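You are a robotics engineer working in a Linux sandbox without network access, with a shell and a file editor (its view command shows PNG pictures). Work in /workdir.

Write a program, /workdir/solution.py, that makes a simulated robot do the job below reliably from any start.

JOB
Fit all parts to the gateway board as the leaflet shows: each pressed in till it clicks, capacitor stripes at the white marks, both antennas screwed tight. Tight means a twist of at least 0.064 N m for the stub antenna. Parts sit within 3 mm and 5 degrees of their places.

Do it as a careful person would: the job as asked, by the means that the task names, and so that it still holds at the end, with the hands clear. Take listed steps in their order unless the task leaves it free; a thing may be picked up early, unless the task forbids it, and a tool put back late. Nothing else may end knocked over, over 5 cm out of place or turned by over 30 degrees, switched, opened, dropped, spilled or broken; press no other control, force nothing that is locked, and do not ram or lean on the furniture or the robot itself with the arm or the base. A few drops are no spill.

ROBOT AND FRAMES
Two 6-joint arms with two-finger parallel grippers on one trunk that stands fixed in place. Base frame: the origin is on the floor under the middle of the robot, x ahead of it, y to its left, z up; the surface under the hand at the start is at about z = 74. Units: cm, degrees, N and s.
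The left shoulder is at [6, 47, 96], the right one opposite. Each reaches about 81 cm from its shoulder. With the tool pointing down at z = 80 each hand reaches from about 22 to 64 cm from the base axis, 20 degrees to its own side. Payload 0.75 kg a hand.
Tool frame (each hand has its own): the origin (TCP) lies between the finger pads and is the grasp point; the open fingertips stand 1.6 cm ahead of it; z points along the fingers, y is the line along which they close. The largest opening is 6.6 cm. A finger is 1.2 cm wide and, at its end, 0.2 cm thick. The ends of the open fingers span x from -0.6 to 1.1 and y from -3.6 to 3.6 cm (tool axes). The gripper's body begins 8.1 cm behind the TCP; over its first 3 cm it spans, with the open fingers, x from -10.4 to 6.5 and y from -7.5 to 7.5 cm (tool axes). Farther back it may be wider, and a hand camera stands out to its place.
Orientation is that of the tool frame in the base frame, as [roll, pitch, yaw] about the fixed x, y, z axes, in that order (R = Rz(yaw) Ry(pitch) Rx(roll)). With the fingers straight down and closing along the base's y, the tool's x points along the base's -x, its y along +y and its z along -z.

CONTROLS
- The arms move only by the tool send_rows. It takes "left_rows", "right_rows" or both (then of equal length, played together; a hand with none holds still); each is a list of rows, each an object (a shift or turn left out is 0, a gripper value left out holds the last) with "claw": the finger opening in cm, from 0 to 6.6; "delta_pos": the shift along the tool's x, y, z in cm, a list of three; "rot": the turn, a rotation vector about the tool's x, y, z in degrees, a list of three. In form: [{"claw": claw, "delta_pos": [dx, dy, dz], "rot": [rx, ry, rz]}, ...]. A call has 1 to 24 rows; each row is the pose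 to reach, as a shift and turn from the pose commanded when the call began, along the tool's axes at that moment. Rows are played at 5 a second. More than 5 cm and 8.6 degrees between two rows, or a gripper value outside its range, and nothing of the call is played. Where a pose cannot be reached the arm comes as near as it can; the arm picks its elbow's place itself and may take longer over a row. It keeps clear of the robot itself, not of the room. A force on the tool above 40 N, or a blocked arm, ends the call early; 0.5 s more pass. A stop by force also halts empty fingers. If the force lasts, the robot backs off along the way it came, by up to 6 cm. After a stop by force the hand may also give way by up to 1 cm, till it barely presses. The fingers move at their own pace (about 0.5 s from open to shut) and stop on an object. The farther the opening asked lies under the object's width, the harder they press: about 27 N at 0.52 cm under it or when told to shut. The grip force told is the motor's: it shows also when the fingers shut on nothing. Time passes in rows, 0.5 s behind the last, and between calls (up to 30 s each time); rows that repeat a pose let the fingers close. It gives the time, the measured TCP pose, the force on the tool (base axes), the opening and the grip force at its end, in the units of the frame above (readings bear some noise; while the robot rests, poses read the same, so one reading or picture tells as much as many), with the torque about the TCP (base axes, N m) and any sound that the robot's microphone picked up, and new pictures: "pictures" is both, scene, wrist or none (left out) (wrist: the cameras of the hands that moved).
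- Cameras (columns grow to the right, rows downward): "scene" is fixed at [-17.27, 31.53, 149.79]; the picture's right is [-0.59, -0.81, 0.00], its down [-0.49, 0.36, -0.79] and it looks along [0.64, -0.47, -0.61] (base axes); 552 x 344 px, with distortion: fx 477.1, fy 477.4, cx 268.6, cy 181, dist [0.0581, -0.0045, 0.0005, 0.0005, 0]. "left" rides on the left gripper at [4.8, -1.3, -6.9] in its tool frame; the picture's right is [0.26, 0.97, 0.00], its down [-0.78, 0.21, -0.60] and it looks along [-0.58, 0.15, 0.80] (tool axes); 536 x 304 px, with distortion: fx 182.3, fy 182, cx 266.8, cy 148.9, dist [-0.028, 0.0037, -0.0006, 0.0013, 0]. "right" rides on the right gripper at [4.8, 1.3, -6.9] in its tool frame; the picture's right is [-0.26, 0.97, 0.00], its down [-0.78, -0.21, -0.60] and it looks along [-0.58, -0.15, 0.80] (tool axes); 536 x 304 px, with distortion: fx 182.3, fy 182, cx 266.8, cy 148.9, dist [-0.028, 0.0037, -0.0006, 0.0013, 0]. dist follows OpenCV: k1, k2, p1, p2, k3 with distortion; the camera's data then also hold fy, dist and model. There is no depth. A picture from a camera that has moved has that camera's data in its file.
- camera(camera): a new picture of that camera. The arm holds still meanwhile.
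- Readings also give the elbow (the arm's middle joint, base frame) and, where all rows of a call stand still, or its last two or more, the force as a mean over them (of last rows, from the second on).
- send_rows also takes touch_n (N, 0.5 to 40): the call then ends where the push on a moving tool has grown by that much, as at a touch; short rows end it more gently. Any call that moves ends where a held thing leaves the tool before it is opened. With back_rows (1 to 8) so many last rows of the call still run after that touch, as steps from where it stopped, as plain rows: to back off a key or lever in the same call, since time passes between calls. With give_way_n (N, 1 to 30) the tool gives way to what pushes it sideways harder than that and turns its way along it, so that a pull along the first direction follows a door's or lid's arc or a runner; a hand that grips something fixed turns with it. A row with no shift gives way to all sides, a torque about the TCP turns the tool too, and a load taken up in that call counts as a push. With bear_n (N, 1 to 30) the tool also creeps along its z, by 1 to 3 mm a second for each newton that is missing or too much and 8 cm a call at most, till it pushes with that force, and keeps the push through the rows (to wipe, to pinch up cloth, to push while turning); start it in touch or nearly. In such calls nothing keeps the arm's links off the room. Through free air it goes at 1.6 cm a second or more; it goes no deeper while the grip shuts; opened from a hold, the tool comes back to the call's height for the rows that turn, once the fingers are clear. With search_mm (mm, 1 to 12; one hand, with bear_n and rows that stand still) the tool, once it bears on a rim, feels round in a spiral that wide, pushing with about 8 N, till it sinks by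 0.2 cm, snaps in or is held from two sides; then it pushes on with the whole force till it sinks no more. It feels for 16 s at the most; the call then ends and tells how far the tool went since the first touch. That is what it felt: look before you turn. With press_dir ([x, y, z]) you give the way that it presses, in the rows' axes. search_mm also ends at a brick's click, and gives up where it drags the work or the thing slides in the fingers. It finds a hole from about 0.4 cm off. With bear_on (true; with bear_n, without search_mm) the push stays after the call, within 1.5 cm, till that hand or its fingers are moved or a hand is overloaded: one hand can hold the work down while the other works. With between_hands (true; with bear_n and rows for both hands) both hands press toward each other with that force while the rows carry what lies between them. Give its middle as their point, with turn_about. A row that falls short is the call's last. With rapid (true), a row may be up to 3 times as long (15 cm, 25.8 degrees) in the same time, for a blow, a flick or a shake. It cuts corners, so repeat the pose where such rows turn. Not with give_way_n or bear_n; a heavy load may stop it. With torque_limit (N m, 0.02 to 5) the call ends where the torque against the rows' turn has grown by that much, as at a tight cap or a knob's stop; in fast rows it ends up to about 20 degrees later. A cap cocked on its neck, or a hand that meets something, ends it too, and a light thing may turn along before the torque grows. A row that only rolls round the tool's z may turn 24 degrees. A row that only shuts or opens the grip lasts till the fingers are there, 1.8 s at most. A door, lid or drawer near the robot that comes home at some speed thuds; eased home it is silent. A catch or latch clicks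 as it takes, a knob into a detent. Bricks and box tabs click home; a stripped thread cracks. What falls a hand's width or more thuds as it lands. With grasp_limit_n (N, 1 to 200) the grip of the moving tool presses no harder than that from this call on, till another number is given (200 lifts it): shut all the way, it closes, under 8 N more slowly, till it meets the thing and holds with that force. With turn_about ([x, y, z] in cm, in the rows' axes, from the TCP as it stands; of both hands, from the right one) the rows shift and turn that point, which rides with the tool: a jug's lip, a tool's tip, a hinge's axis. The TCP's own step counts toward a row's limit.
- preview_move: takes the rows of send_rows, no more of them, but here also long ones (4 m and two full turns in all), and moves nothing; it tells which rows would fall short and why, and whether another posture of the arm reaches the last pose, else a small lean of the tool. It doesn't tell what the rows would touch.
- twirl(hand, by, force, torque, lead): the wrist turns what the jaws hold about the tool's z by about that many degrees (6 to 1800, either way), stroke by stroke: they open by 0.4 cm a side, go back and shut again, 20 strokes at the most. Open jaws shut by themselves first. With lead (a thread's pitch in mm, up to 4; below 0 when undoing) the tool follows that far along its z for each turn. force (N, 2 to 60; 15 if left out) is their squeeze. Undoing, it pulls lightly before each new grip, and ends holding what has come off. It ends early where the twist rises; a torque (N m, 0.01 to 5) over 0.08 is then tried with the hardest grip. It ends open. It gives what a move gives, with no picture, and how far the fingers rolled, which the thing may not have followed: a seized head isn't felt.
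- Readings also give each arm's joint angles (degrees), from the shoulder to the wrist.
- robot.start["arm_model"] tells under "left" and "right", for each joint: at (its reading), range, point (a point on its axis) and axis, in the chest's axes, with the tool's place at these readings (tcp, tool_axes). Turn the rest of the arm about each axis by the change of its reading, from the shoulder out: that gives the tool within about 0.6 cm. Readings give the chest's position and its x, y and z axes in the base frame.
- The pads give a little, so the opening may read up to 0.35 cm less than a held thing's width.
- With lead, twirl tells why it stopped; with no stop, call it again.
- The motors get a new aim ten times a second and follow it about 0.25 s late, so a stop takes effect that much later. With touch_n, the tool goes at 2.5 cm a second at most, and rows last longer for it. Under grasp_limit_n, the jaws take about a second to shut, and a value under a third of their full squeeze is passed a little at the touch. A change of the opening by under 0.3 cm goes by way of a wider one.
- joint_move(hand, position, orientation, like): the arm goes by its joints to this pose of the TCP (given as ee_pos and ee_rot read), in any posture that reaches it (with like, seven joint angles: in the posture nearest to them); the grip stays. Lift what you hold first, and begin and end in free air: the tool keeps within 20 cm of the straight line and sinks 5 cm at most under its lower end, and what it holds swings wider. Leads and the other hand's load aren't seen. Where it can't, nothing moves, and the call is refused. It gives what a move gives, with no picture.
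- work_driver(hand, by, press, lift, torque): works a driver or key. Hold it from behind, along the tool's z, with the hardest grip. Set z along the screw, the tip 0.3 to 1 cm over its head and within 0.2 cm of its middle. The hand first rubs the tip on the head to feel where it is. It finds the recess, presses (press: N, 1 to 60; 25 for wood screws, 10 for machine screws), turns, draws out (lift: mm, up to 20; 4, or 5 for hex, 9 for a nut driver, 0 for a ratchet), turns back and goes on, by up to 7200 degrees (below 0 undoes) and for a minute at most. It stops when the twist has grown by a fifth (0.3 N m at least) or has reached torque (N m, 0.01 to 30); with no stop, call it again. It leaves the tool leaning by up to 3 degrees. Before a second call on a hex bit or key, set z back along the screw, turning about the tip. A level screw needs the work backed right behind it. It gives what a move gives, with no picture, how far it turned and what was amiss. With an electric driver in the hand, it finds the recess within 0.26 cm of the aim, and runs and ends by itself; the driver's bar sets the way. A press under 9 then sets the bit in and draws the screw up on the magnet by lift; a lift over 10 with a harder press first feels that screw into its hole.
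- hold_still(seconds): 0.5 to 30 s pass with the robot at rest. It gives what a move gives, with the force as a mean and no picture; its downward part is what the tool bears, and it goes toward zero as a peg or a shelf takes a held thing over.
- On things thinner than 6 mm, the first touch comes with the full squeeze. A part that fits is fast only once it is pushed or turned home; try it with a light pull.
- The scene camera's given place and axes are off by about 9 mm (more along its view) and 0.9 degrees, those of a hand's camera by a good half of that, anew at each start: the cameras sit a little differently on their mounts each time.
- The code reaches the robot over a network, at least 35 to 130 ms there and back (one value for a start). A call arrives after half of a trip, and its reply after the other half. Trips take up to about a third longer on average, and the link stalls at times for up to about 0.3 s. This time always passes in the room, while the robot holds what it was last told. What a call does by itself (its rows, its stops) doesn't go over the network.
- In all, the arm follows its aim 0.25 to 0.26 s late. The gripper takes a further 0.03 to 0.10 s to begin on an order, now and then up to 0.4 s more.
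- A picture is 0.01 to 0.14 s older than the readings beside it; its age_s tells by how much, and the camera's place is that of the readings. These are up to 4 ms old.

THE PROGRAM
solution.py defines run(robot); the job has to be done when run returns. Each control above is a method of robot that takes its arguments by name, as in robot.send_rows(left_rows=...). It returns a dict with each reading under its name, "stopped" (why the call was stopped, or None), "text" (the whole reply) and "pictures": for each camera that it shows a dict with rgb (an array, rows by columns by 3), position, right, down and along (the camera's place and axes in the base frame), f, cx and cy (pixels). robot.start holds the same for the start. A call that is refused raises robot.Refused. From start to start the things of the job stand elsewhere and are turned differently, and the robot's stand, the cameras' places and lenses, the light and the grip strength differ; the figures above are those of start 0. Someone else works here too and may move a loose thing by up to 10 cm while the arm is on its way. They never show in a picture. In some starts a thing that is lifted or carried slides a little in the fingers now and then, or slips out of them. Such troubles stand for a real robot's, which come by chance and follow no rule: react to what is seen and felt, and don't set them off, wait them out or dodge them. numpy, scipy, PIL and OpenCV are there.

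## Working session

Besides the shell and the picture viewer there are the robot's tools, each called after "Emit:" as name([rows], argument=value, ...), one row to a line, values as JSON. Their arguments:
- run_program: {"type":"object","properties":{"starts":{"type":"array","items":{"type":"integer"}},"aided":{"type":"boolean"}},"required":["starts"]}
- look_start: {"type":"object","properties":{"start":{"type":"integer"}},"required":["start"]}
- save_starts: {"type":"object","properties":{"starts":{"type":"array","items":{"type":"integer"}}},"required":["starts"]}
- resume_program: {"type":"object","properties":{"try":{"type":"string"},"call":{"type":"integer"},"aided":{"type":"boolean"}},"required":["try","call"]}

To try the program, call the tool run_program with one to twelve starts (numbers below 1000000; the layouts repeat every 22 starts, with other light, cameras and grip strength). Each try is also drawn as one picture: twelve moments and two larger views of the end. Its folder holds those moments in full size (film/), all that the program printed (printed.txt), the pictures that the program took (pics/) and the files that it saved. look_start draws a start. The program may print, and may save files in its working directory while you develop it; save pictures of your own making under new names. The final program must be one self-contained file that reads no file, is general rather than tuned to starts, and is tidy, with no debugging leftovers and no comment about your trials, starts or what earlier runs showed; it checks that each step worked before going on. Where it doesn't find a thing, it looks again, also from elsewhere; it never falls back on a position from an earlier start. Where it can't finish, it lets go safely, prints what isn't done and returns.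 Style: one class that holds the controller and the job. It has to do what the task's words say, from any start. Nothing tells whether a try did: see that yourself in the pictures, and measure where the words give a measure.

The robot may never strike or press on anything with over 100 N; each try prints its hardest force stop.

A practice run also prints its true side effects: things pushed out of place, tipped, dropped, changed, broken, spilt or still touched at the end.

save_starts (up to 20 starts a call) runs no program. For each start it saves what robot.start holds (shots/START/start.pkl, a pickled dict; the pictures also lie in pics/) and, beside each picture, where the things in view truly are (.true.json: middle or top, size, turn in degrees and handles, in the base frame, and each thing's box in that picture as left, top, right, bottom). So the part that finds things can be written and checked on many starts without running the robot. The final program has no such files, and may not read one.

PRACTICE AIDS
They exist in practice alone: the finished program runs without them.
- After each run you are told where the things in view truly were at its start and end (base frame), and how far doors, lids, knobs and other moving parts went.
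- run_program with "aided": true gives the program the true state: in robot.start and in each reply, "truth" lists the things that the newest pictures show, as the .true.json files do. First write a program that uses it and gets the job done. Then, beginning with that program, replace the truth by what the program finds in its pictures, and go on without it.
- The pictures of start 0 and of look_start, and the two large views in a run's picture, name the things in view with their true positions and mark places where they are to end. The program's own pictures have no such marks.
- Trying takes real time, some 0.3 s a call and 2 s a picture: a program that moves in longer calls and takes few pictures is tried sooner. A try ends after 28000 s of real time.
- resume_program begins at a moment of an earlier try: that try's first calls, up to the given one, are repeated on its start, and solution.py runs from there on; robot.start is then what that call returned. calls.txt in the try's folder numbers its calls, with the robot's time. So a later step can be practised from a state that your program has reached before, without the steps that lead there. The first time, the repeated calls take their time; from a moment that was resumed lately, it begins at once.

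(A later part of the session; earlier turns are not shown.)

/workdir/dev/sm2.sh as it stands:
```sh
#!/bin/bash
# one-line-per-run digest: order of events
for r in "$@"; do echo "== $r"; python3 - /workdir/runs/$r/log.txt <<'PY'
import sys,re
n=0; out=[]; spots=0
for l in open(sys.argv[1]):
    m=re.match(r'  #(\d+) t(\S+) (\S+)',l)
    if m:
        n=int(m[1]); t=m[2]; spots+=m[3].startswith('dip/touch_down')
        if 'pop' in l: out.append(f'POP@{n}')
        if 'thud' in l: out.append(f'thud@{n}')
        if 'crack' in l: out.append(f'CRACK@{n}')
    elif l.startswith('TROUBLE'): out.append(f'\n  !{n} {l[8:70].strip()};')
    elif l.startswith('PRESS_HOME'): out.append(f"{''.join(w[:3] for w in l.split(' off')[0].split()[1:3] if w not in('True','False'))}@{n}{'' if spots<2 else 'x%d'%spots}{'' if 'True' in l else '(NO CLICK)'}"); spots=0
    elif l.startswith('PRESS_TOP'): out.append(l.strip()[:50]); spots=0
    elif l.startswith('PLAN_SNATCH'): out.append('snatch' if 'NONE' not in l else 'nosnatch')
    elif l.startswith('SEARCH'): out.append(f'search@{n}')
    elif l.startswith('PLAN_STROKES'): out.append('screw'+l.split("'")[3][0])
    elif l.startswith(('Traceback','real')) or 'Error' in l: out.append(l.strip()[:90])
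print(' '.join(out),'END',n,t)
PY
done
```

```bash
cd /workdir; cat src/e_plan.py src/m_motion.py
```

```text
# ---------------------------------------------------------------- ways to hold a part

FINGERTIP = np.array([0.37, 0, 1.55])
# Points on a finger's gripping face, counted from the fingertip, and the area that each stands for.
PAD = np.array([(x * (0.48 + 0.25 * back) - 0.08 * back, 0, -back) for back in np.arange(0.05, 1.6, 0.15)
                for x in np.linspace(-0.86, 0.86, 7)])
PAD_AREA = 0.021 * (1 - 0.5 * PAD[:, 2]) * np.exp(PAD[:, 2] / 1.2)
TIP_SKIN = FINGER_SKIN[FINGER_SKIN[:, 2] > -1]
# The point between the pads with which an antenna is turned, and its height and width at the nut and at the rod.
STROKE_GRIP = np.array([0.33, 0, 1.15])
ANTENNA_GRIPS = ((0.55, 1.3), (2.2, 1.0))
STROKE_OPENING, STROKE_STEP = 2.4, 8
THREAD_TURNS = 2.9
# By how much the twist must grow (N m) for an antenna to count as tight.
TIGHT_TWIST = 0.1
# What it costs to lay a part down and take it up anew, against the cost of an awkward grasp.
REGRASP_TOLL = 7
# And what it costs on top of that to stand it on its narrow foot.
TOPPLE_TOLL = 8
# Sideways shifts that help a pressed part slide down the bevel of its socket.
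WIGGLE = 0.08 * np.array([EX, -EX, EY, -EY, 0 * EZ])
# Offsets at which a socket may truly lie from where a part is aimed.
OFFSETS = grid(*[np.linspace(-0.44, 0.44, 23)] * 2, 0)
TIME_LIMIT = 4500


def offset_odds(tool):
    """How likely each offset is; a part can swing between the fingers, but not toward them."""
    along = OFFSETS @ tool[:3, 1]
    return (1 + (np.square(OFFSETS).sum(1) - along ** 2) / 0.12 + along ** 2 / 0.05) ** -2.5


def catches(misses):
    """How likely a part finds its socket if it is set down this far off."""
    return 0.9 * np.exp(-np.square(misses[..., :2]).sum(-1) / 0.018)


def grasps_of(kind):
    """The ways to hold a part: each has the tool's axes, a width, and rated places for the tool (part's frame)."""
    if kind.grasps is None:
        kind.grasps = []
        for heading in range(0, 360, 15 if kind.cylinder else 90):
            spin = about(EZ, heading)
            low, high = (pick(kind.bulk[0].vertices @ spin, 0) for pick in (np.min, np.max))
            middle, half = (low + high) / 2, (high - low) / 2
            half[0] = 0.3 if kind.cylinder else half[0]
            spans = [np.arange(-int(reach / 0.12), int(reach / 0.12) + 1) * 0.12 for reach in half[::2] + 0.6]
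            tips = np.array([(u, 0, z) for u in spans[0] for z in spans[1]])
            for lean in range(-180, 180, 15 if kind.cylinder else 10):
                axes = about(EY, lean) @ DOWN
                spots = tips[:, None] + PAD @ axes.T
                weights = np.clip((half[::2] - np.abs(spots[..., ::2])) / 0.1, 0, 1).prod(2) * PAD_AREA
                area = weights.sum(1) + 1e-6
                centre = (weights[..., None] * spots).sum(1) / area[:, None]
                cost = (8 * np.maximum(1 - area / min(0.8, half[0] * 1.6), 0) ** 2 + 0.6 * np.abs(centre[:, 2])
                        + (30 if kind.cylinder else 7) * np.abs(centre[:, 0]) + 5 * np.maximum(np.abs(tips[:, 2]) - half[2] + 0.2, 0))
                good = np.nonzero((area > 0.09) & (cost < 9))[0]
                kind.grasps.append(Record(axes=spin @ axes, width=2 * half[1], cost=cost[good],
                                          places=(middle + tips[good] - axes @ FINGERTIP) @ spin.T))
    return kind.grasps


def tip_costs(grasp, place, obstacles, floor_gap):
    """For each place of a grasp, how badly the fingertips lack room round a part that has this pose."""
    tools = place @ pose(grasp.places, grasp.axes)
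    tips = TIP_SKIN + (grasp.width / 2 + 0.25) * EY
    room = clearance(tools, np.r_[tips, tips @ MIRROR], np.zeros(2 * len(tips)), obstacles, 0.4)
    return np.where(room < floor_gap, np.inf, 12 * (0.4 - room) ** 2 + 2 * (0.4 - room))


def askew_cost(kind, holds):
    """How unsure holds are that need not be square to a part: by their skew and by the pads' share on its body."""
    body, closing = kind.bulk[0], holds[:, :3, 1]
    squareness = closing @ body.planes[:, :3].T
    face = body.planes[squareness.argmax(1)]
    spots = apply(holds, FINGERTIP + PAD) @ body.planes[:, :3].T + body.planes[:, 3]
    reach = -spots / np.where(np.abs(squareness) < 1e-6, 1e-6, squareness)[:, None]
    chords = (np.where(squareness[:, None] > -1e-6, reach, np.inf).min(2)
              - np.where(squareness[:, None] > -1e-6, -np.inf, reach).max(2))
    width = np.ptp(face[:, :3] @ body.vertices.T, axis=1)[:, None]
    area = (np.clip(4 * (chords / width - 0.6), 0, 1) * PAD_AREA).sum(1)
    off_middle = (inverse(holds) @ np.r_[body.vertices.mean(0), 1])[:, :3] - FINGERTIP + 0.4 * EZ
    return ((slant(-squareness.max(1)[:, None] * EZ) / 18) ** 2 + 25 * np.maximum(1 - area / 0.7, 0) ** 2
            + 2 * np.linalg.norm(off_middle[:, ::2], axis=1) + 3 * closing[:, 2] ** 2)


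def way_in(tool):
    """The direction nearest to straight up in which open fingers slide off what lies between them."""
    return unit(EZ - tool[2, 1] * tool[:3, 1])


def cheapest_route(costs, goals, toll):
    """The carries (hand, grasp, from, to) from placement 0 to a goal; costs holds [hand, placement, grasp]."""
    onward = np.where(goals, 0, np.inf)
    levels = []
    for _ in range(4):
        ends = costs + onward[:, None]
        totals = costs + ends.min(1, keepdims=True)
        levels.append((totals, ends))
        onward = np.where(goals, np.inf, totals.min((0, 2)) + toll)
        onward[0] = np.inf
    best = [totals[:, 0].min() for totals, _ in levels]
    if np.isinf(min(best)):
        return None
    route, at = [], 0
    for totals, ends in levels[np.argmin(best)::-1]:
        hand, grasp = np.unravel_index(totals[:, at].argmin(), totals[:, at].shape)
        route.append((hand, grasp, at, ends[hand, :, grasp].argmin()))
        at = route[-1][3]
    return route


# ---------------------------------------------------------------- the controller and the job

class GatewayAssembler:
    """Drives both arms, keeps a calibrated picture of the bench and fits the parts one by one."""

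    def __init__(self, robot):
        self.robot = robot
        self.rng = np.random.default_rng(0)
        self.arms = {hand: Record(command=None, in_step=False, claw=OPEN, offsets=np.zeros(6), base=np.eye(4),
                                  mount=MOUNT[hand], mount_fits=[], board_fits=[], lag_data=[], lag=LAG_PRIOR.copy(),
                                  trim=np.zeros(6), masks={}, held=None, mat_colours=[], grip_middles=[0])
                     for hand in HANDS}
        self.station = self.leaflet = None
        self.parts, self.sounds, self.vacated, self.setbacks = [], [], [], []
        self.calibration = np.zeros(36)
        self.take(robot.start)
        for arm in self.arms.values():
            arm.command = arm.reading

    # ------------------------------------------------------------ readings and motion

    def take(self, reply):
        """Notes the readings of a reply."""
        self.reply = reply
        lines = " ".join(line for line in reply.get("text", "").splitlines() if line.startswith("heard"))
        self.heard = re.findall("snap|pop", lines)
        self.sounds += self.heard
        for hand, arm in self.arms.items():
            axes = Rotation.from_euler("xyz", reply[hand + "_ee_rot"], degrees=True).as_matrix()
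            arm.reading = pose(reply[hand + "_ee_pos"], axes)
            coarse = np.delete(reply[hand + "_joint angles"], 2) * JOINT_SIGN[hand] - JOINT_ZERO
            exact = joints_near(hand, arm.reading, coarse)
            arm.q = exact if np.abs(exact - coarse).max() < 1.5 else coarse
            arm.width = reply[hand + "_grip_width"]
            arm.force = np.array(reply.get(hand + "_mean force") or reply[hand + "_wrist_force"], float)
        return reply

    def moved(self, hand, reply, command):
        """Notes the outcome of a move; one that was stopped or that lost the held part is trouble."""
        arm = self.arms[hand]
        self.take(reply)
        arm.command = command
        if reply["stopped"] or "out of reach" in reply["text"]:
            self.lose_step(hand)
        if arm.held and arm.width < max(arm.held.gripped - 0.45, arm.held.gripped / 2):
            self.place_of(arm.held)
            self.forget(arm.held)
            arm.held = None
            raise Trouble("the %s hand lost its part" % hand)
        if "pop" in self.heard and not (arm.held and "snap" in self.sounds):
            self.note_pop(hand)
        if reply["stopped"]:
            raise Trouble("the %s arm was stopped: %s" % (hand, reply["stopped"]))

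    def lose_step(self, hand):
        """Notes that the robot's command is no longer known exactly, and guesses it from the readings."""
        arm = self.arms[hand]
        arm.trim = np.zeros(6)
        arm.command, arm.in_step = forward(hand, self.aim_for(hand, arm.q, 0)), False

    def tool_at(self, hand, q):
        arm = self.arms[hand]
        return arm.base @ forward(hand, q + arm.offsets)

    def tool(self, hand):
        """Where the tool truly is."""
        return self.tool_at(hand, self.arms[hand].q)

    def joints_for(self, hand, tool, like):
        """The joint readings at which the tool truly has this pose."""
        arm = self.arms[hand]
        return joints_near(hand, inverse(arm.base) @ tool, like + arm.offsets) - arm.offsets

    def aim_for(self, hand, q, travel):
        """The joint command that comes to rest at q after this travel, against weight and friction."""
        arm = self.arms[hand]
        return q + arm.trim - (arm.lag * lag_terms(q, np.clip(np.ones(6) * travel / 0.15, -1, 1))).sum(1)

    def learn_lag(self, hand, aim, travel):
        """Refits the model of how far each joint trails its command."""
        arm = self.arms[hand]
        arm.lag_data = arm.lag_data[-80:] + [(lag_terms(arm.q, np.sign(travel)), arm.q - aim, np.abs(travel) > 1)]
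        terms, lags, moved = (np.array(column) for column in zip(*arm.lag_data))
        for j in range(6):
            use = moved[:, j] & (np.abs(lags[:, j] - terms[:, j] @ LAG_PRIOR[j]) < 1.5)
            a, b = terms[use, j], lags[use, j]
            arm.lag[j] = np.linalg.solve(a.T @ a + 2 * np.eye(4), a.T @ b + 2 * LAG_PRIOR[j])

    def send(self, hand, commands, claw=None, look=False):
        """Plays commanded poses as rows, with more between where the steps are long; with look, gives the view at the end."""
        arm = self.arms[hand]
        if claw is not None:
            arm.claw = float(np.clip(claw, 0, OPEN))
        poses = [arm.command]
        for command in commands:
            start, step = poses[-1], difference(command, poses[-1])
            count = int(max(np.linalg.norm(step[:3]) / 4.8, np.linalg.norm(step[3:]) / 8.4)) + 1
            poses += [nudged(start, step * i / count) for i in range(1, count)] + [command]
        batches = np.array_split(poses[1:], (len(poses) + 22) // 24)
        for batch in batches:
            rows = [{"claw": arm.claw, "delta_pos": step[:3, 3].tolist(), "rot": turn_vector(step[:3, :3]).tolist()}
                    for step in inverse(arm.command) @ batch]
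            pictures = "wrist" if look and batch is batches[-1] else "none"
            self.moved(hand, self.robot.send_rows(**{hand + "_rows": rows}, pictures=pictures), batch[-1])
        return self.view_of(hand) if look else None

    def follow(self, hand, path, free=True, force=None, **options):
        """Moves through joint readings and eases into the last; what it misses that by in free air trims later commands."""
        arm = self.arms[hand]
        last = path[-1] - [arm.q, *path][-2]
        size = np.abs(last * JOINT_LEVERS).max()
        path = [*path[:-1], *(path[-1] - last * left / size for left in (1.4, 0.3) if size > 1.6 * left), path[-1]]
        length = np.linalg.norm(np.diff([arm.q, *path], axis=0) * JOINT_LEVERS, axis=1).sum()
        arm.trim = arm.trim * np.exp(-length / 4)
        aims, travel = [], np.zeros(6)
        for before, q in zip([arm.q, *path], path):
            travel = np.where(travel * (q - before) > 0, travel, 0) + q - before
            aims.append(self.aim_for(hand, q, travel) + (self.wind_up(hand, q, *force) if force else 0))
        view = self.send(hand, forward(hand, np.array(aims)), **options)
        if np.abs((path[-1] - arm.q) * JOINT_LEVERS).max() > 2.5:
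            self.lose_step(hand)
            raise Trouble("the %s arm did not get where it was sent" % hand)
        if free and arm.in_step and length > 2:
            self.learn_lag(hand, aims[-1], travel)
        if free:
            arm.trim = np.clip(arm.trim + (0.4 if length > 2 else 0.7) * (path[-1] - arm.q), -0.6, 0.6)
        return view

    def straight_path(self, hand, q, goal, stride):
        """Joint readings along a straight line from q to a true pose, or None if the arm cannot follow it."""
        start = self.tool_at(hand, q)
        step = difference(goal, start)
        count = int(np.ceil(max(np.linalg.norm(step[:3]) / stride, np.linalg.norm(step[3:]) / 5.5, 0.01)))
        path = [q]
        for i in range(1, count + 1):
            path.append(self.joints_for(hand, nudged(start, step * i / count), path[-1]))
        path = np.array(path)
        if np.isnan(path).any() or np.abs(np.diff(path, axis=0)).max() > 20 or joint_room(path[1:]).min() < -5:
            return None
        return path[1:]

    def slopes(self, hand, q, inner):
        """How a frame that rides on the tool shifts and turns for a degree of each joint."""
        return difference(self.tool_at(hand, q + 0.01 * np.eye(6)) @ inner, self.tool_at(hand, q) @ inner).T * 100

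    def small_change(self, hand, goal, inner, level=False):
        """The joint changes that take a frame on the tool to a goal; the wrist stands in for large joints that would barely move."""
        arm = self.arms[hand]
        change = self.joints_for(hand, goal @ inverse(inner), arm.q) - arm.q
        if np.isnan(change).any():
            raise Trouble("the %s hand cannot reach its goal" % hand)
        still = np.abs(change) < np.array([0.25, 0.1, 0.3, 0, 0, 0]) * (1 + 4 * level)
        slopes = self.slopes(hand, arm.q, inner) * np.array([1, 1, 0.05 if level else 0.4, 0.02, 0.02, 0.02])[:, None]
        change[~still] += np.linalg.lstsq(slopes[:, ~still], slopes[:, still] @ change[still], rcond=None)[0]
        return np.where(still, 0, change)

    def creep(self, hand, goal, inner, level=False, **options):
        """A short, exact move of a frame that rides on the tool."""
        change = self.small_change(hand, goal, inner, level)
        count = int(np.linalg.norm((goal - self.tool(hand) @ inner)[:3, 3]) / 0.8) + 1
        return self.follow(hand, self.arms[hand].q + np.outer(np.arange(1, count + 1) / count, change), **options)

    def line_up(self, hand, goal, inner, tolerance, way=EZ, **options):
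        """Brings a frame that rides on the tool onto the line that runs this way through its goal, at the height that it has."""
        for attempt in range(4):
            error = (goal - self.tool(hand) @ inner)[:3, 3]
            drop = way * error[2] / way[2]
            if np.linalg.norm(error - drop) < tolerance * (1 + attempt / 3):
                break
            self.creep(hand, shifted(goal, -drop), inner, level=np.linalg.norm(error - drop) < 0.35, **options)

    def dip(self, hand, inner, height, **options):
        """Takes a frame on the tool up or down to a height by the shoulder alone, whose arc is known exactly."""
        q, rise = self.arms[hand].q, height - (self.tool(hand) @ inner)[2, 3]
        return self.follow(hand, [q + np.eye(6)[1] * rise / self.slopes(hand, q, inner)[2, 1]], **options)

    def hop(self, hand, inner, height):
        """Lifts a frame on the tool off what it touches, to at least this height."""
        for more in (0.1, 0.2, 0.35, 0.5):
            if (self.tool(hand) @ inner)[2, 3] < height:
                self.dip(hand, inner, height + more, free=False)

    def touch_down(self, hand, goal, inner, beyond):
        """Lowers a frame on the tool through its goal and that much farther."""
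        self.line_up(hand, goal, inner, 0.035, self.slopes(hand, self.arms[hand].q, inner)[:3, 1])
        self.dip(hand, inner, goal[2, 3] - beyond, free=False)

    def wind_up(self, hand, q, inner, force):
        """By how much each joint's command must lead for a frame on the tool to push with this force."""
        return np.degrees(np.degrees(force @ self.slopes(hand, q, inner)[:3]) / 100 / JOINT_STIFFNESS)

    def bear(self, hand, inner, force, shifts=((0, 0, 0),)):
        """Presses with a frame that rides on the tool, while the wrist shifts it sideways from where it is."""
        arm = self.arms[hand]
        slopes, push = self.slopes(hand, arm.q, inner), self.wind_up(hand, arm.q, inner, force)
        sideways = np.linalg.pinv(slopes[:, 3:] * np.array([1, 1, 0.05, 0.02, 0.02, 0.05])[:, None])[:, :3]
        path = arm.q + np.c_[np.zeros((len(shifts), 3)), np.array(shifts) @ sideways.T]
        steps = np.diff(path, axis=0, prepend=[arm.q])
        aims = np.array([self.aim_for(hand, q, np.r_[push[:3], step[3:]]) for q, step in zip(path, steps)]) + push
        self.send(hand, forward(hand, np.r_[[(joints_near(hand, arm.command, arm.q) + aims[0]) / 2], aims]))

    def swing(self, hand, q):
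        """Goes by the joints to these joint readings."""
        arm = self.arms[hand]
        travel, arm.trim = q - arm.q, np.zeros(6)
        aim = self.aim_for(hand, q, travel)
        command = forward(hand, aim)
        angles = Rotation.from_matrix(command[:3, :3]).as_euler("xyz", degrees=True)
        like = np.insert((aim + JOINT_ZERO) * JOINT_SIGN[hand], 2, 0.0)
        self.moved(hand, self.robot.joint_move(hand=hand, position=command[:3, 3].tolist(), orientation=angles.tolist(),
                                               like=like.tolist()), command)
        arm.in_step = True
        self.learn_lag(hand, aim, travel)

    def obstacles(self, without=None):
        """Everything that the hands must keep clear of."""
        things = [placed(body, np.eye(4)) for body in [PLINTH, *COLUMNS]] + [placed(LEAFLET, self.leaflet)]
        things += [placed(body, self.station) for body in CARRIER + TRAYS + POCKETS + WALLS + FIXTURES]
        return things + [placed(body, part.place) for part in self.parts if part is not without and part.state != "held"
                         for body in part.kind.bulk]

    def hand_points(self, hand, width=None):
        """Points on a hand and on what it holds, and the room that each should keep."""
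        arm = self.arms[hand]
        points, margins = hand_skin(arm.mount, arm.width if width is None else width)
        load = apply(arm.held.in_hand, skin(arm.held.kind.hull, 0.8)) if arm.held else np.zeros((0, 3))
        return np.r_[points, load], np.r_[margins, np.zeros(len(load))]

    def posture(self, hand, tools):
        """The joint readings best suited for true tool poses, and the room that they leave the joints."""
        arm = self.arms[hand]
        both = postures(hand, inverse(arm.base) @ tools) - arm.offsets
        room = joint_room(both)
        merit = np.where(room < 0, -999, np.minimum(room, 15) - 0.1 * np.abs(np.nan_to_num(both[..., 3])))
        best = merit.argmax(-1)[..., None]
        return np.take_along_axis(both, best[..., None], -2)[..., 0, :], np.take_along_axis(room, best, -1)[..., 0]

    def rise(self, hand, q, height, stride=3.0):
        """Joint readings on the way up from q until the tool is at this height: straight, or by the shoulder."""
        tool = self.tool_at(hand, q)
        climb = height - tool[2, 3]
        if climb < 0.05:
            return np.array([q])
        path = self.straight_path(hand, q, shifted(tool, climb * way_in(tool) / way_in(tool)[2]), stride)
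        if path is None:
            lever = np.linalg.norm((tool[:3, 3] - SHOULDER[hand])[:2])
            path = q - np.outer(np.linspace(0, np.degrees(climb / lever), int(climb / 3) + 2)[1:], np.eye(6)[1])
        return np.r_[[q], path]

    def find_way(self, hand, q):
        """Joint readings up from the present ones, across, and down to q, as low and direct as the obstacles allow."""
        arm = self.arms[hand]
        points, obstacles = self.hand_points(hand), self.obstacles()
        best = (0.3, None)
        for tuck, height in itertools.product((0, 0.5, 1), (0, 8, 11, 14, 17, 20, 24, 28, 34)):
            up, down = (self.rise(hand, end, TABLE_HEIGHT + height) for end in (arm.q, q))
            corners = [up[-1], *(end[-1] + tuck * TUCKING * (PARKED - end[-1]) for end in (up, down) if tuck), down[-1]]
            across = np.concatenate([np.linspace(a, b, int(np.abs(b - a).max() / 3) + 2) for a, b in zip(corners, corners[1:])])
            tools = self.tool_at(hand, across)
            wanted = np.minimum(1 + np.minimum(*(np.abs(across - across[i]).max(1) for i in (0, -1))) / 8, 2.5)
            if clearance(tools[::4], *points, obstacles, 1.0).min() > best[0]:
                room = (clearance(tools, *points, obstacles, 2.5) / wanted).min()
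                best = max(best, (room, (up[1:], corners, down[-2::-1])), key=lambda way: way[0])
                if room >= 1:
                    break
        if best[1] is None:
            raise Trouble("no free way for the %s hand" % hand)
        return best[1]

    def travel(self, hand, q, onward=(), **options):
        """Goes to joint readings, and then on along a path.

        A move by the joints settles a command that is not known exactly. The wrist passes its straight pose by itself."""
        path, corners, down = (list(piece) for piece in self.find_way(hand, q))
        if not self.arms[hand].in_step:
            self.follow(hand, path or corners[:1])
            path = []
            with contextlib.suppress(self.robot.Refused):
                self.swing(hand, corners[0])
        for a, b in zip(corners, corners[1:]):
            if a[4] * b[4] < 0:
                straight = a + (b - a) * a[4] / (a[4] - b[4])
                before, *through = straight + np.outer(np.sign(a[4]) * np.array([6, -2.2, -8]), np.eye(6)[4])
                self.follow(hand, path + joint_steps(hand, a, before) + through, free=False)
                path, a = [], through[-1]
            path += joint_steps(hand, a, b)
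        return self.follow(hand, path + down + list(onward), **options)

    def park(self, hand):
        """Takes an arm out of the other one's way."""
        if np.abs(self.arms[hand].q - PARKED).max() > 3:
            self.travel(hand, PARKED)

    def use(self, hand):
        self.park(HANDS[hand == "left"])

    def rest(self, hand, claw=None, **options):
        """Leaves the arm at ease where it is; the fingers may get another opening."""
        return self.send(hand, [forward(hand, self.aim_for(hand, self.arms[hand].q, 0))], claw, **options)
```

```bash
cd /workdir; cat src/q_handle.py src/s_job.py
```

```text
    # ------------------------------------------------------------ handling a part

    def go_over(self, hand, tool, height, **options):
        """Travels to that much short of a true pose, coming down the last stretch straight; gives the view from there."""
        q, room = self.posture(hand, shifted(tool, height * way_in(tool)))
        if room < 0:
            raise Trouble("the %s hand cannot get there" % hand)
        down = self.rise(hand, q, self.tool_at(hand, q)[2, 3] + 1.5)[::-1]
        return self.travel(hand, down[0], down[1:], look=True, **options)

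    def lift(self, hand, height, **options):
        """Draws the hand up from where it is."""
        return self.follow(hand, self.rise(hand, self.arms[hand].q, self.tool(hand)[2, 3] + max(height, 0.1), 1.2)[1:], **options)

    def pick(self, part, carry):
        """Takes a loose part up."""
        hand, kind, arm = carry.hand, part.kind, self.arms[carry.hand]
        tool, tip = part.place @ carry.hold, pose(FINGERTIP)
        roomy = all(clearance(shifted(tool, 2.5 * way_in(tool))[None], *self.hand_points(hand, width), self.obstacles(), 0.5) >= 0.5
                    for width in np.linspace(carry.opening, OPEN, 3))
        self.use(hand)
        if arm.claw != (OPEN if roomy else carry.opening):
            self.rest(hand, OPEN if roomy else carry.opening)
        view = self.go_over(hand, tool, 2.5)
        if self.is_gone(part, [view]):
            self.perceive([view])
            raise Trouble("the %s has been moved" % kind.name)
        patches = self.patches_at([view], middle_of(kind, part.place), self.others(part), 3.2)
        if patches:
            prior = np.diag(1 / np.square([0.2, 0.2, 0.05, 0.7, 0.7, 4]))
            part.place = fit_edges(kind, part.place, patches, prior)
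        tool, part.examined = part.place @ carry.hold, False
        above = shifted(tool, way_in(tool)) @ tip
        self.rest(hand, carry.opening)
        self.creep(hand, above, tip)
        self.line_up(hand, above, tip, 0.08)
        thin = part.flat and np.ptp(apply(part.place, kind.hull.vertices)[:, 2]) < 0.8
        for attempt in range(3):
            self.creep(hand, shifted(tool, -(0.2 * thin + 0.08 * attempt) * EZ) @ tip, tip, free=not thin)
            if (self.tool(hand) @ tip - tool @ tip)[2, 3] < 0.1:
                break
        self.line_up(hand, tool @ tip, tip, 0.09, free=not thin)
        before = inverse(self.tool(hand)) @ part.place
        self.sounds.clear()
        self.rest(hand, 0 if carry.rough else carry.width - 1)
        if not (arm.width > 0.6 * carry.width if carry.rough else -0.35 < arm.width - carry.width < 0.15):
            self.let_go(hand, carry.opening)
            raise Trouble("the %s is not gripped as it should be" % kind.name)
        part.state, arm.held, part.gripped, part.in_hand = "held", part, arm.width, self.centred(hand, part, before)
        seen = self.refit_held(hand, self.lift(hand, 3.0, look=True), fresh=True)
        if not carry.rough and not (seen and self.still_suits(part, carry)):
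            raise Trouble("the %s does not sit in the hand as planned" % kind.name)

    def still_suits(self, part, carry):
        """Whether a carry can be finished with the part held as it is."""
        tool = carry.goal @ inverse(part.in_hand)
        if angle_of(part.in_hand[:3, :3] @ carry.hold[:3, :3]) < 6:
            return True
        carry.release = self.free_opening(carry.hand, tool, carry.width, self.obstacles())
        return carry.release is not None and self.awkwardness(carry.hand, tool[None])[0] < 8

    def centred(self, hand, part, in_hand):
        """A part's pose in the hand once the fingers have squared it up."""
        faces = part.kind.bulk[0].planes[:, :3] @ in_hand[:3, :3].T
        closing = faces[faces[:, 1].argmax()]
        if part.kind.cylinder and abs(in_hand[1, 2]) < 0.7:
            closing = unit(EY - in_hand[1, 2] * in_hand[:3, 2])
        middle = pose(part.kind.bulk[0].vertices.mean(0))
        shift = np.median(self.arms[hand].grip_middles) - (in_hand @ middle)[1, 3]
        return nudged(in_hand @ middle, np.r_[shift * EY, np.degrees(np.cross(closing, EY))]) @ inverse(middle)

    def refit_held(self, hand, view, fresh=False):
        """Checks how a part sits in the hand: closely after a fresh grasp, later only for a clear slip; tells if it shows."""
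        part = self.arms[hand].held
        kind, place, axes = part.kind, view.tool @ part.in_hand, np.kron(np.eye(2), view.tool[:3, :3])
        patches, free = [patch_of(view, middle_of(kind, place), 3.6, doubts=["green"])], axes[:, [0, 2, 4]].T

        def fitted(start, shift, swing):
            prior = axes @ np.diag(1 / np.square([shift, 0.07, shift, 0.2, swing, 0.2])) @ axes.T
            return fit_edges(kind, start, patches, prior)

        def merit(steps):
            return rough_scores(kind, moved(kind, place, steps @ free), patches, 0.06) - np.square(steps / (2, 2, 50)).sum(1)

        near = fitted(place, *((0.06, 0.5) if part.flat else (0.15, 3)))
        far = fitted(moved(kind, place, best_of(merit, np.array([0.3, 0.3, 8]), 5, 100, self.rng)[0] @ free), 0.15, 3)
        (old, most), (new, more) = (fine_score(kind, spot, patches) for spot in (near, far))
        new *= min(most / max(more, 0.1), 1)
        slid = new > max(old + 0.25 * most, 0.45 * most) and np.abs(apply(far, kind.hull.vertices) - apply(near, kind.hull.vertices)).max() > 0.25
        place = far if slid else near if fresh else place
        if kind.name == "capacitor" and (fresh or slid):
            turned, part.stripe = capacitor_aligned(place, patches)
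            place = turned if part.stripe > CLEAR_STRIPE else place
        if fresh and part.flat and old > 0.7 * most:
            self.arms[hand].grip_middles.append(apply(inverse(view.tool) @ near, kind.bulk[0].vertices.mean(0))[1])
        part.in_hand = self.centred(hand, part, inverse(view.tool) @ place)
        return not belies(kind, place, patches[0], -0.1)

    def let_go(self, hand, opening, pushing=False):
        """Opens the fingers where they are, with the arm at ease or still pushing, and draws them up."""
        self.arms[hand].held = None
        if pushing:
            self.send(hand, [self.arms[hand].command], opening)
        else:
            self.rest(hand, opening)
        self.lift(hand, 3.5)

    def lay_down(self, part, carry):
        """Sets the held part down on the mat."""
        hand, kind = carry.hand, part.kind
        self.refit_held(hand, self.go_over(hand, carry.goal @ inverse(part.in_hand), 1.2))
        self.creep(hand, shifted(carry.goal, -0.15 * EZ), part.in_hand, free=False)
        if self.place_of(part)[2, 3] > carry.goal[2, 3] + 0.08:
            self.creep(hand, shifted(carry.goal, -0.25 * EZ), part.in_hand, free=False)
        part.place = laid(kind, self.place_of(part), TABLE_HEIGHT)
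        part.state, part.flat, part.examined = "loose", True, False
        self.let_go(hand, carry.release)

    def board_shift(self, view, otherwise=np.eye(4)):
        """The transform from where the board is to where the arm's model has it in the posture of this view."""
        fit = measure_board(view, inverse(self.station) @ view.camera, (0.25, 0.25, 0.1, 0.3, 0.3, 0.5),
                            self.board_blockers(), self.rng)
        shift, tip = view.camera @ inverse(self.station @ fit.camera), apply(view.tool, FINGERTIP)
        trusted = fit.found >= max(30, 0.55 * fit.tried) and np.linalg.norm(apply(shift, tip) - tip) < 0.6
        return shift if trusted else otherwise

    def sight_socket(self, part, carry, over):
        """Brings the held part close over its socket; gives the seat as the arm's model has it there, and the view."""
        hand, goal = carry.hand, self.goal_of(part, carry)
        view = self.go_over(hand, shifted(goal, over) @ inverse(part.in_hand), 1.2)
        self.refit_held(hand, view)
        shift = self.board_shift(view)
        view = self.creep(hand, shifted(shift @ goal, over + 0.4 * EZ), part.in_hand, look=True)
        self.refit_held(hand, view)
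        return self.board_shift(view, shift) @ goal, view

    def goal_of(self, part, carry):
        return pose(self.seat_of(part.kind, carry.socket)[:3, 3], carry.goal[:3, :3])

    def clicked(self):
        """Whether something has clicked home since the sounds were cleared, and has not come out again."""
        return self.sounds[-1:] == ["snap"]

    def note_pop(self, hand):
        """A seated part has been heard to come out: those nearest to the hand are to be pushed home anew."""
        tip = apply(self.tool(hand), FINGERTIP)
        clipped = [part for part in self.seated() if part.kind.name != "antenna"]
        for part in sorted(clipped, key=lambda part: np.linalg.norm(middle_of(part.kind, part.place) - tip))[:3]:
            part.fast, part.tries, part.in_doubt = False, 0, part.fast or part.in_doubt

    def feel_in(self, part, hand, mouth, seat, depth):
        """Sets the held part down at a spot and pushes harder while it sinks; gives its offsets from the seat on the way,
        and whether it went in."""
        self.touch_down(hand, mouth, part.in_hand, 0.35)
        offs = [(self.place_of(part) - seat)[:3, 3]]
        for force in (3, 6) if part.kind.name == "antenna" else (4, 9, 14, 20):
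            self.bear(hand, part.in_hand, -force * EZ, self.pull(part, mouth) + WIGGLE[-1 if force < 5 else 0:])
            offs.append((self.place_of(part) - seat)[:3, 3])
            astray = min(np.linalg.norm((part.place - aim)[:2, 3]) for aim in (mouth, seat)) > 0.2
            if self.clicked() or offs[-1][2] < depth - 0.3 and not astray:
                return np.array(offs), True
            if force > 9 and (astray or offs[-1][2] > offs[1][2] - 0.09):
                break
        return np.array(offs), False

    def pull(self, part, aim):
        """The sideways shift that draws the held part back toward the pose that it is aimed at."""
        return np.clip((aim - self.place_of(part))[:3, 3] * (0.8, 0.8, 0), -0.15, 0.15)

    def press_home(self, part, hand, seat):
        """Pushes a part that has entered its socket till it clicks; tells whether it did."""
        entered, screwed = self.place_of(part), part.kind.name == "antenna"
        if not self.clicked():
            self.creep(hand, shifted(entered, (seat - entered)[2, 3] * EZ), part.in_hand, free=False)
        for force in () if screwed else (7, 12, 16, 20, 24, 28):
            if self.clicked() or (self.place_of(part) - seat)[2, 3] < -0.5:
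                break
            self.bear(hand, part.in_hand, -force * EZ, [self.pull(part, entered)])
        self.bear(hand, part.in_hand, -3 * EZ)
        return (self.place_of(part) - seat)[2, 3] < 0.3 if screwed else self.clicked()

    def insert(self, part, carry):
        """Presses the held part into its socket, trying the spots where its mouth most likely is."""
        hand, kind = carry.hand, part.kind
        level = depth = SOCKETS[carry.socket][2] - kind.seat[2]
        if kind.name == "capacitor" and part.stripe < CLEAR_STRIPE:
            raise Trouble("the capacitor's stripe cannot be made out")
        earlier = len(self.setbacks_at(kind, carry.goal))
        self.setbacks.append(Record(point=middle_of(kind, carry.goal), hand=hand, axes=(carry.goal @ carry.hold)[:3, :3]))
        seat, view = self.sight_socket(part, carry, depth * EZ - 0.15 * self.station[:3, 0] * ("plug" in kind.name))
        odds = offset_odds(self.tool(hand))
        for _ in range(min(6 + 2 * earlier, 12)):
            mouth = shifted(seat, OFFSETS[(catches(OFFSETS[:, None] - OFFSETS) @ odds).argmax()] + level * EZ)
            try:
                offs, entered = self.feel_in(part, hand, mouth, seat, depth)
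                inside = entered and (self.press_home(part, hand, seat) or self.stands_in(part, hand, seat, depth, view, earlier > 1))
            except Trouble:
                inside = self.clicked()
                if not inside:
                    raise
            if inside:
                part.state, part.socket, part.place = "seated", carry.socket, self.goal_of(part, carry)
                part.turns, part.tries, part.in_doubt = 0, 0, False
                part.fast, self.parts = self.clicked() and kind.name != "antenna", self.others(part) + [part]
                return self.let_go(hand, carry.release, pushing=True)
            odds = odds * (1 - catches(OFFSETS - offs[:, None]).max(0))
            level = np.clip(offs[0, 2], depth, depth + 0.3)
            self.hop(hand, part.in_hand, max(self.place_of(part)[2, 3], seat[2, 3] + level) + 0.15)
            if not sits_still(part, view, self.rest(hand, look=True)):
                raise Trouble("the %s has shifted in the fingers" % kind.name)
        raise Trouble("the %s does not go into %s" % (kind.name, carry.socket))

    def stands_in(self, part, hand, seat, depth, before, lenient):
        """Whether a look shows the held part upright and well inside its socket; a tall one must not have shifted."""
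        view = self.rest(hand, look=True)
        steady = lenient or part.kind.height < 3 or sits_still(part, before, view)
        if steady and part.kind.name != "antenna":
            self.refit_held(hand, view)
            off = difference(self.place_of(part), seat)
            return np.linalg.norm(off[:2]) < 0.25 and off[2] < depth - 0.25 and np.linalg.norm(off[3:5]) < 9
        return False

    def press_top(self, part):
        """Pushes a part that stands in its socket home with the shut fingertips.

        Without a click it counts as loose, unless it has clicked before and still sits low."""
        tip, obstacles, options = pose(FINGERTIP), self.obstacles(part), []
        tools = pose(apply(part.place, part.kind.height * EZ), ATTITUDES) @ inverse(tip)
        for hand in HANDS:
            room = clearance(tools, *hand_skin(self.arms[hand].mount, 0), obstacles, 0.5)
            costs = self.awkwardness(hand, tools) + slant(tools[:, :3, 2]) / 10 + 20 * (0.5 - room)
            options.append((costs.min(), hand, tools[costs.argmin()]))
        hand, tool = min(options, key=lambda option: option[0])[1:]
        self.use(hand)
        self.rest(hand, 0)
        top = self.board_shift(self.go_over(hand, tool, 2.2)) @ tool @ tip
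        self.sounds.clear()
        self.creep(hand, shifted(top, 1.2 * EZ), tip)
        with contextlib.suppress(Trouble):
            self.touch_down(hand, top, tip, 0)
            for force in (8, 15, 21, 26, 30):
                if not self.clicked() and (self.tool(hand) @ tip - top)[2, 3] > -0.6:
                    self.bear(hand, tip, -force * EZ)
        gap = (self.tool(hand) @ tip - top)[2, 3]
        part.fast = self.clicked() or part.in_doubt and -0.6 < gap < 0.3
        if not part.fast and gap > -0.6:
            part.state, part.place, part.flat, part.examined = "loose", shifted(part.place, max(gap, 0) * EZ), False, gap > 0.15
        elif not part.fast:
            self.forget(part)
        self.lift(hand, 3.5)
        self.rest(hand, OPEN)

    def put_aside(self, hand):
        """Lays the held part down on free mat: on one of its sides if the hand can, else as it is held or from an upright hand."""
        part, obstacles = self.arms[hand].held, self.obstacles()
        as_held = [resting(part.kind.hull.vertices, np.zeros(3), up) for up in (self.place_of(part)[2, :3], -part.in_hand[2, :3])]
        for rests, gap in ((part.kind.rests, 0), (as_held, 0), (as_held, 0.5), (as_held, 1.5)):
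            places = shifted(self.staging_places(part, rests), gap * EZ)
            tools = places @ inverse(part.in_hand)
            for i in np.argsort(self.awkwardness(hand, tools))[:60]:
                opening = self.free_opening(hand, tools[i], part.gripped + 0.1, obstacles)
                if opening:
                    return self.lay_down(part, Record(hand=hand, goal=places[i], release=opening))
        raise Trouble("no place for the %s" % part.kind.name)

    # ------------------------------------------------------------ the job

    def seated(self):
        return [part for part in self.parts if part.state == "seated"]

    def free_sockets(self, kind):
        return [socket for socket in kind.sockets if all(part.socket != socket for part in self.seated())]

    def setbacks_at(self, kind, place):
        """What has gone wrong before with a part at this place."""
        return [setback for setback in self.setbacks if np.linalg.norm(setback.point - middle_of(kind, place)) < 1.5]

    def open_sockets(self, kind):
        """The free sockets for a kind of part that have not been tried too often."""
        return [socket for socket in self.free_sockets(kind) if len(self.setbacks_at(kind, self.seat_of(kind, socket))) < 7]

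    def prepare(self):
        """Finds the station, calibrates both arms on it and looks over the bench."""
        self.locate_station()
        self.calibrate_arm("right", [(0, 0, 1.5), (0, -3, 1.5), (0, 4, 1.5), (0, -8, 1.5), (-3, 8, 1.5), (3, -3, 1.5),
                                     (-3, 0, 1.5), (3, 8, 1.5)])
        self.calibrate_arm("left", [(0, 14, 1), (0, 12, 1), (0, 10, 1), (0, 14, 1), (2, 20, 0), (2, 30, 0)])
        self.perceive(self.sweep(self.bench_spots(), 28))

    def next_part(self, kinds):
        """The most promising loose part of one of these kinds, or else one that may turn out to be such."""
        def setbacks(part):
            return len(self.setbacks_at(part.kind, part.place))

        colours = [colour for family in FAMILIES for kind in kinds if kind.colour in family for colour in family]
        loose = [part for part in self.parts if part.state == "loose" and setbacks(part) < 6]
        likely = [part for part in loose if any(part.kind is kind for kind in kinds)]
        likely = likely or [part for part in loose if part.kind.colour in colours and not part.examined]
        return min(likely, key=lambda part: setbacks(part) - part.examined / 2 - part.match / 4, default=None)

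    def search(self, kinds, thorough):
        """Looks for missing parts: near where one has vanished, or else everywhere, and then with a fresh mind."""
        bench, board = self.bench_spots(), apply(self.station, grid(np.arange(-7.5, 8, 3), np.arange(-13.5, 14, 3), 1))
        if self.vacated:
            point = self.vacated.pop()
            bench, board = (spots[np.linalg.norm(spots - point, axis=1) < 12] for spots in (bench, board))
        elif thorough:
            self.setbacks.clear()
            for part in self.parts:
                part.examined = False
        self.perceive(self.sweep(bench, 21))
        if not self.next_part(kinds):
            self.perceive(self.sweep(board, 17), board_too=True)

    def advance(self, part, sockets):
        """Takes a loose part one stage on: a close look, a carry to a better place, or into one of these sockets."""
        setback = Record(point=middle_of(part.kind, part.place), hand=None)
        failures = sum(earlier.hand is not None for earlier in self.setbacks_at(part.kind, part.place))
        self.setbacks.append(setback)
        if not part.examined:
            if any(found.examined for found in self.examine(part)):
                self.setbacks.pop()
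            return
        first = 1 if len(part.kind.sockets) > 2 else 2
        plans = [lambda: self.plan(part, sockets[:first]), lambda: sockets[first:] and self.plan(part, sockets[first:]),
                 lambda: self.plan_snatch(part)]
        carry = next(filter(None, (plan() for plan in (plans[::-1] if failures % 3 == 2 else plans))), None)
        if carry is None:
            part.examined = False
            return self.make_room(part) if sockets else None
        setback.hand, setback.axes = carry.hand, (part.place @ carry.hold)[:3, :3]
        earlier = self.setbacks_at(part.kind, part.place)
        self.pick(part, carry)
        self.setbacks = [setback for setback in self.setbacks if all(setback is not other for other in earlier)]
        if carry.rough:
            self.put_aside(carry.hand)
        elif carry.socket is None:
            self.lay_down(part, carry)
        else:
            self.insert(part, carry)

    def make_room(self, part):
        """Takes away the nearest loose neighbour of a part that cannot be grasped."""
        def nearest():
            distances = {np.linalg.norm((other.place - part.place)[:3, 3]): other
                         for other in self.others(part) if other.state == "loose"}
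            if min(distances, default=99) > 10:
                raise Trouble("no way to grasp the %s" % part.kind.name)
            return distances[min(distances)]

        if not nearest().examined:
            self.advance(nearest(), [])
        self.advance(nearest(), [])

    def give_up(self, hand):
        """Lowers the held part as far as there is room, and lets go of it."""
        arm, tools = self.arms[hand], shifted(self.tool(hand), np.outer(np.arange(0, 40, 0.5), -EZ))
        room = clearance(tools, *self.hand_points(hand), self.obstacles())
        path = self.straight_path(hand, arm.q, tools[max(np.argmax(room < 0.3) - 1, 0)], 2)
        with contextlib.suppress(Trouble):
            self.follow(hand, [arm.q] if path is None else path)
        if arm.held:
            self.place_of(arm.held)
            self.forget(arm.held)
        self.let_go(hand, arm.width + 1)

    def recover(self):
        """After trouble: eases the arms, lifts them clear and lays down what they hold."""
        for hand, arm in self.arms.items():
            for last_try in (False, False, False, True):
                try:
                    if arm.held and last_try:
                        self.give_up(hand)
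                    if arm.held or not arm.in_step or arm.claw == 0:
                        self.rest(hand, None if arm.held or arm.claw else arm.width + 1)
                        self.lift(hand, 2.5)
                    if arm.held:
                        self.put_aside(hand)
                    break
                except (Trouble, self.robot.Refused) as trouble:
                    self.note(trouble)

    def note(self, trouble):
        print("At %.0f s: %s." % (self.reply["clock"], trouble))

    def attempt(self, action, *arguments):
        """Does something and recovers if it goes wrong; tells whether it went well."""
        try:
            action(*arguments)
            return True
        except (Trouble, self.robot.Refused) as trouble:
            self.note(trouble)
            self.recover()
            return False

    def fit_step(self, kinds):
        """Does one step of the leaflet, as far as it can be done."""
        sweeps, self.setbacks = 0, []
        for _ in range(25 + 15 * sum(len(kind.sockets) for kind in kinds)):
            slack = [part for part in self.seated() if not part.fast and part.tries < 4]
            wanted = [kind for kind in kinds if self.open_sockets(kind)]
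            part = self.next_part(wanted)
            if self.reply["clock"] > TIME_LIMIT:
                return
            if slack:
                slack[0].tries += 1
                self.attempt(self.tighten if slack[0].kind.name == "antenna" else self.press_top, slack[0])
            elif part:
                self.attempt(self.advance, part, self.open_sockets(part.kind))
            elif wanted and sweeps < 4:
                sweeps += not self.vacated
                self.attempt(self.search, wanted, sweeps > 1)
            else:
                return

    def work(self):
        """The whole job; ends with the hands empty and clear, and says what is not done."""
        if any(self.attempt(self.prepare) for _ in range(3)):
            for kinds in STEPS * 2:
                self.fit_step(kinds)
            for hand in HANDS:
                any(self.attempt(self.park, hand) for _ in range(3))
        undone = ["%s in %s" % (kind.name, socket) for kind in MODELS for socket in self.free_sockets(kind)]
        undone += ["tightening of " + part.socket for part in self.seated() if not part.fast]
        print("Not done: %s." % ", ".join(undone) if undone else "All parts clicked in, and both antennas are tight.")
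```

```bash
cd /workdir; dev/sm2.sh 028_start23 028_start41 028_start32; cat dev/fake.py
```

```text
== 028_start23
smacan@76(NO CLICK) PRESS_TOP ('small can', True, ['snap']) (0.5s) loncan@123 medcan@165 heasin@185 heasin@208 blufus@236 redfus@257 5-wplu@282 3-wplu@310 4-wplu@361 rel@386 
  !465 the relay does not go into K2; rel@516x7 search@522 rel@578 
  !608 the capacitor does not sit in the hand as planned; cap@643x2 cap@673x2 
  !758 the orange radio card does not go into M1; orarad@823x10(NO CLICK) orarad@850x2(NO CLICK) 
  !873 the orange radio card does not go into M1; orarad@911x3(NO CLICK) PRESS_TOP ('orange radio card', False, []) (0.5s) 
  !963 the purple radio card has shifted in the fingers; purrad@996x2(NO CLICK) 
  !999 the purple radio card has shifted in the fingers; purrad@1033(NO CLICK) PRESS_TOP ('purple radio card', False, []) (0.5s) search@1050 orarad@1090(NO CLICK) PRESS_TOP ('orange radio card', False, []) (0.5s) purrad@1162(NO CLICK) purrad@1178(NO CLICK) PRESS_TOP ('purple radio card', False, []) (0.4s) search@1195 purrad@1235(NO CLICK) purrad@1252(NO CLICK) purrad@1268(NO CLICK) PRESS_TOP ('purple radio card', False, []) (0.7s) orarad@1324(NO CLICK) orarad@1339(NO CLICK) PRESS_TOP ('orange radio card', False, []) (0.5s) search@1356 orarad@1399(NO CLICK) orarad@1415(NO CLICK) orarad@1432(NO CLICK) PRESS_TOP ('orange radio card', False, []) (0.6s) purrad@1469(NO CLICK) purrad@1481(NO CLICK) PRESS_TOP ('purple radio card', False, []) (0.5s) search@1496 orarad@1543x2(NO CLICK) PRESS_TOP ('orange radio card', False, []) (0.4s) ant@1588x3 screwr 
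  !1611 the antenna is not between the fingers; ant@1647x3 screwr 
  !1685 the antenna is not between the fingers; search@1690 ant@1728 screwr 
  !1749 the antenna is not between the fingers; real 4988.244074821472 cpu 359.931529627 mem 251 END 1749 3126.3
== 028_start41
smacan@73 loncan@103(NO CLICK) PRESS_TOP ('long can', False, []) (0.6s) medcan@157 loncan@183 heasin@208 heasin@232 redfus@274 snatch blufus@377 3-wplu@402 4-wplu@427 5-wplu@451 rel@498x3 rel@524 rel@566 cap@663 search@690 cap@733(NO CLICK) cap@748 snatch 
  !808 the purple radio card has shifted in the fingers; purrad@876x5(NO CLICK) 
  !879 the purple radio card has shifted in the fingers; 
  !898 the right arm did not get where it was sent; purrad@932(NO CLICK) PRESS_TOP ('purple radio card', False, []) (0.5s) 
  !986 the orange radio card has shifted in the fingers; orarad@1040x6(NO CLICK) 
  !1043 the orange radio card has shifted in the fingers; 
  !1084 the orange radio card has shifted in the fingers; orarad@1120x3(NO CLICK) PRESS_TOP ('orange radio card', False, []) (0.7s) search@1144 orarad@1191 purrad@1218 ant@1249x2 screwr 
  !1432 the antenna has shifted in the fingers; 
  !1518 the antenna does not go into ANT1; 
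  !1623 the antenna does not go into ANT1; 
  !1679 the antenna has shifted in the fingers; real 5147.833911418915 cpu 383.99423709 mem 254 END 1679 3120.4
== 028_start32
smacan@66 medcan@85 search@95 nosnatch 
  !98 no way to grasp the long can; nosnatch 
  !101 no way to grasp the long can; nosnatch 
  !104 no way to grasp the long can; nosnatch 
  !107 no way to grasp the long can; nosnatch 
  !112 no way to grasp the long can; nosnatch 
  !116 no way to grasp the long can; search@120 search@125 search@159 search@189 nosnatch 
  !193 no way to grasp the long can; nosnatch 
  !196 no way to grasp the long can; nosnatch 
  !199 no way to grasp the long can; nosnatch 
  !202 no way to grasp the long can; nosnatch 
  !205 no way to grasp the long can; nosnatch 
  !208 no way to grasp the long can; real 1278.2504472732544 cpu 165.067417264 mem 254 END 208 720.5
from lib import *
class Up(pickle.Unpickler):
    def persistent_load(s,n): return [k for k in MODELS if k.name==n][0]
def state(run,n):
    s=GatewayAssembler.__new__(GatewayAssembler); vars(s).update(Up(open(f'/workdir/runs/{run}/st/{n}.pkl','rb')).load())
    for a in s.arms.values(): a.in_step=True
    for a in s.arms.values():
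        a.trim=np.zeros(6); a.grip_middles=getattr(a,'grip_middles',[0,0]); a.lag=LAG_PRIOR.copy()
    if not hasattr(s,'board'): s.board=s.station
    if not hasattr(s,'setbacks'): s.setbacks=[]
    return s
def views(run,lo=0,hi=1e9):
    import io
    for f in sorted(glob.glob(f'/workdir/runs/{run}/views*.pkl')):
        for d in pickle.load(open(f,'rb')):
            if d and lo<=d['n']<=hi:
                v=Record(**d); v.rgb=cv2.imdecode(np.frombuffer(v.rgb,np.uint8),1).astype(np.float32); v.parts=Up(io.BytesIO(v.parts)).load(); yield v
def full(v):
    v.finger_distance=finger_distance(v.lens,v.rgb.shape,v.mount,round(v.width,1)); v.scenery=scenery_of(v,v.station,v.leaflet); return v
```

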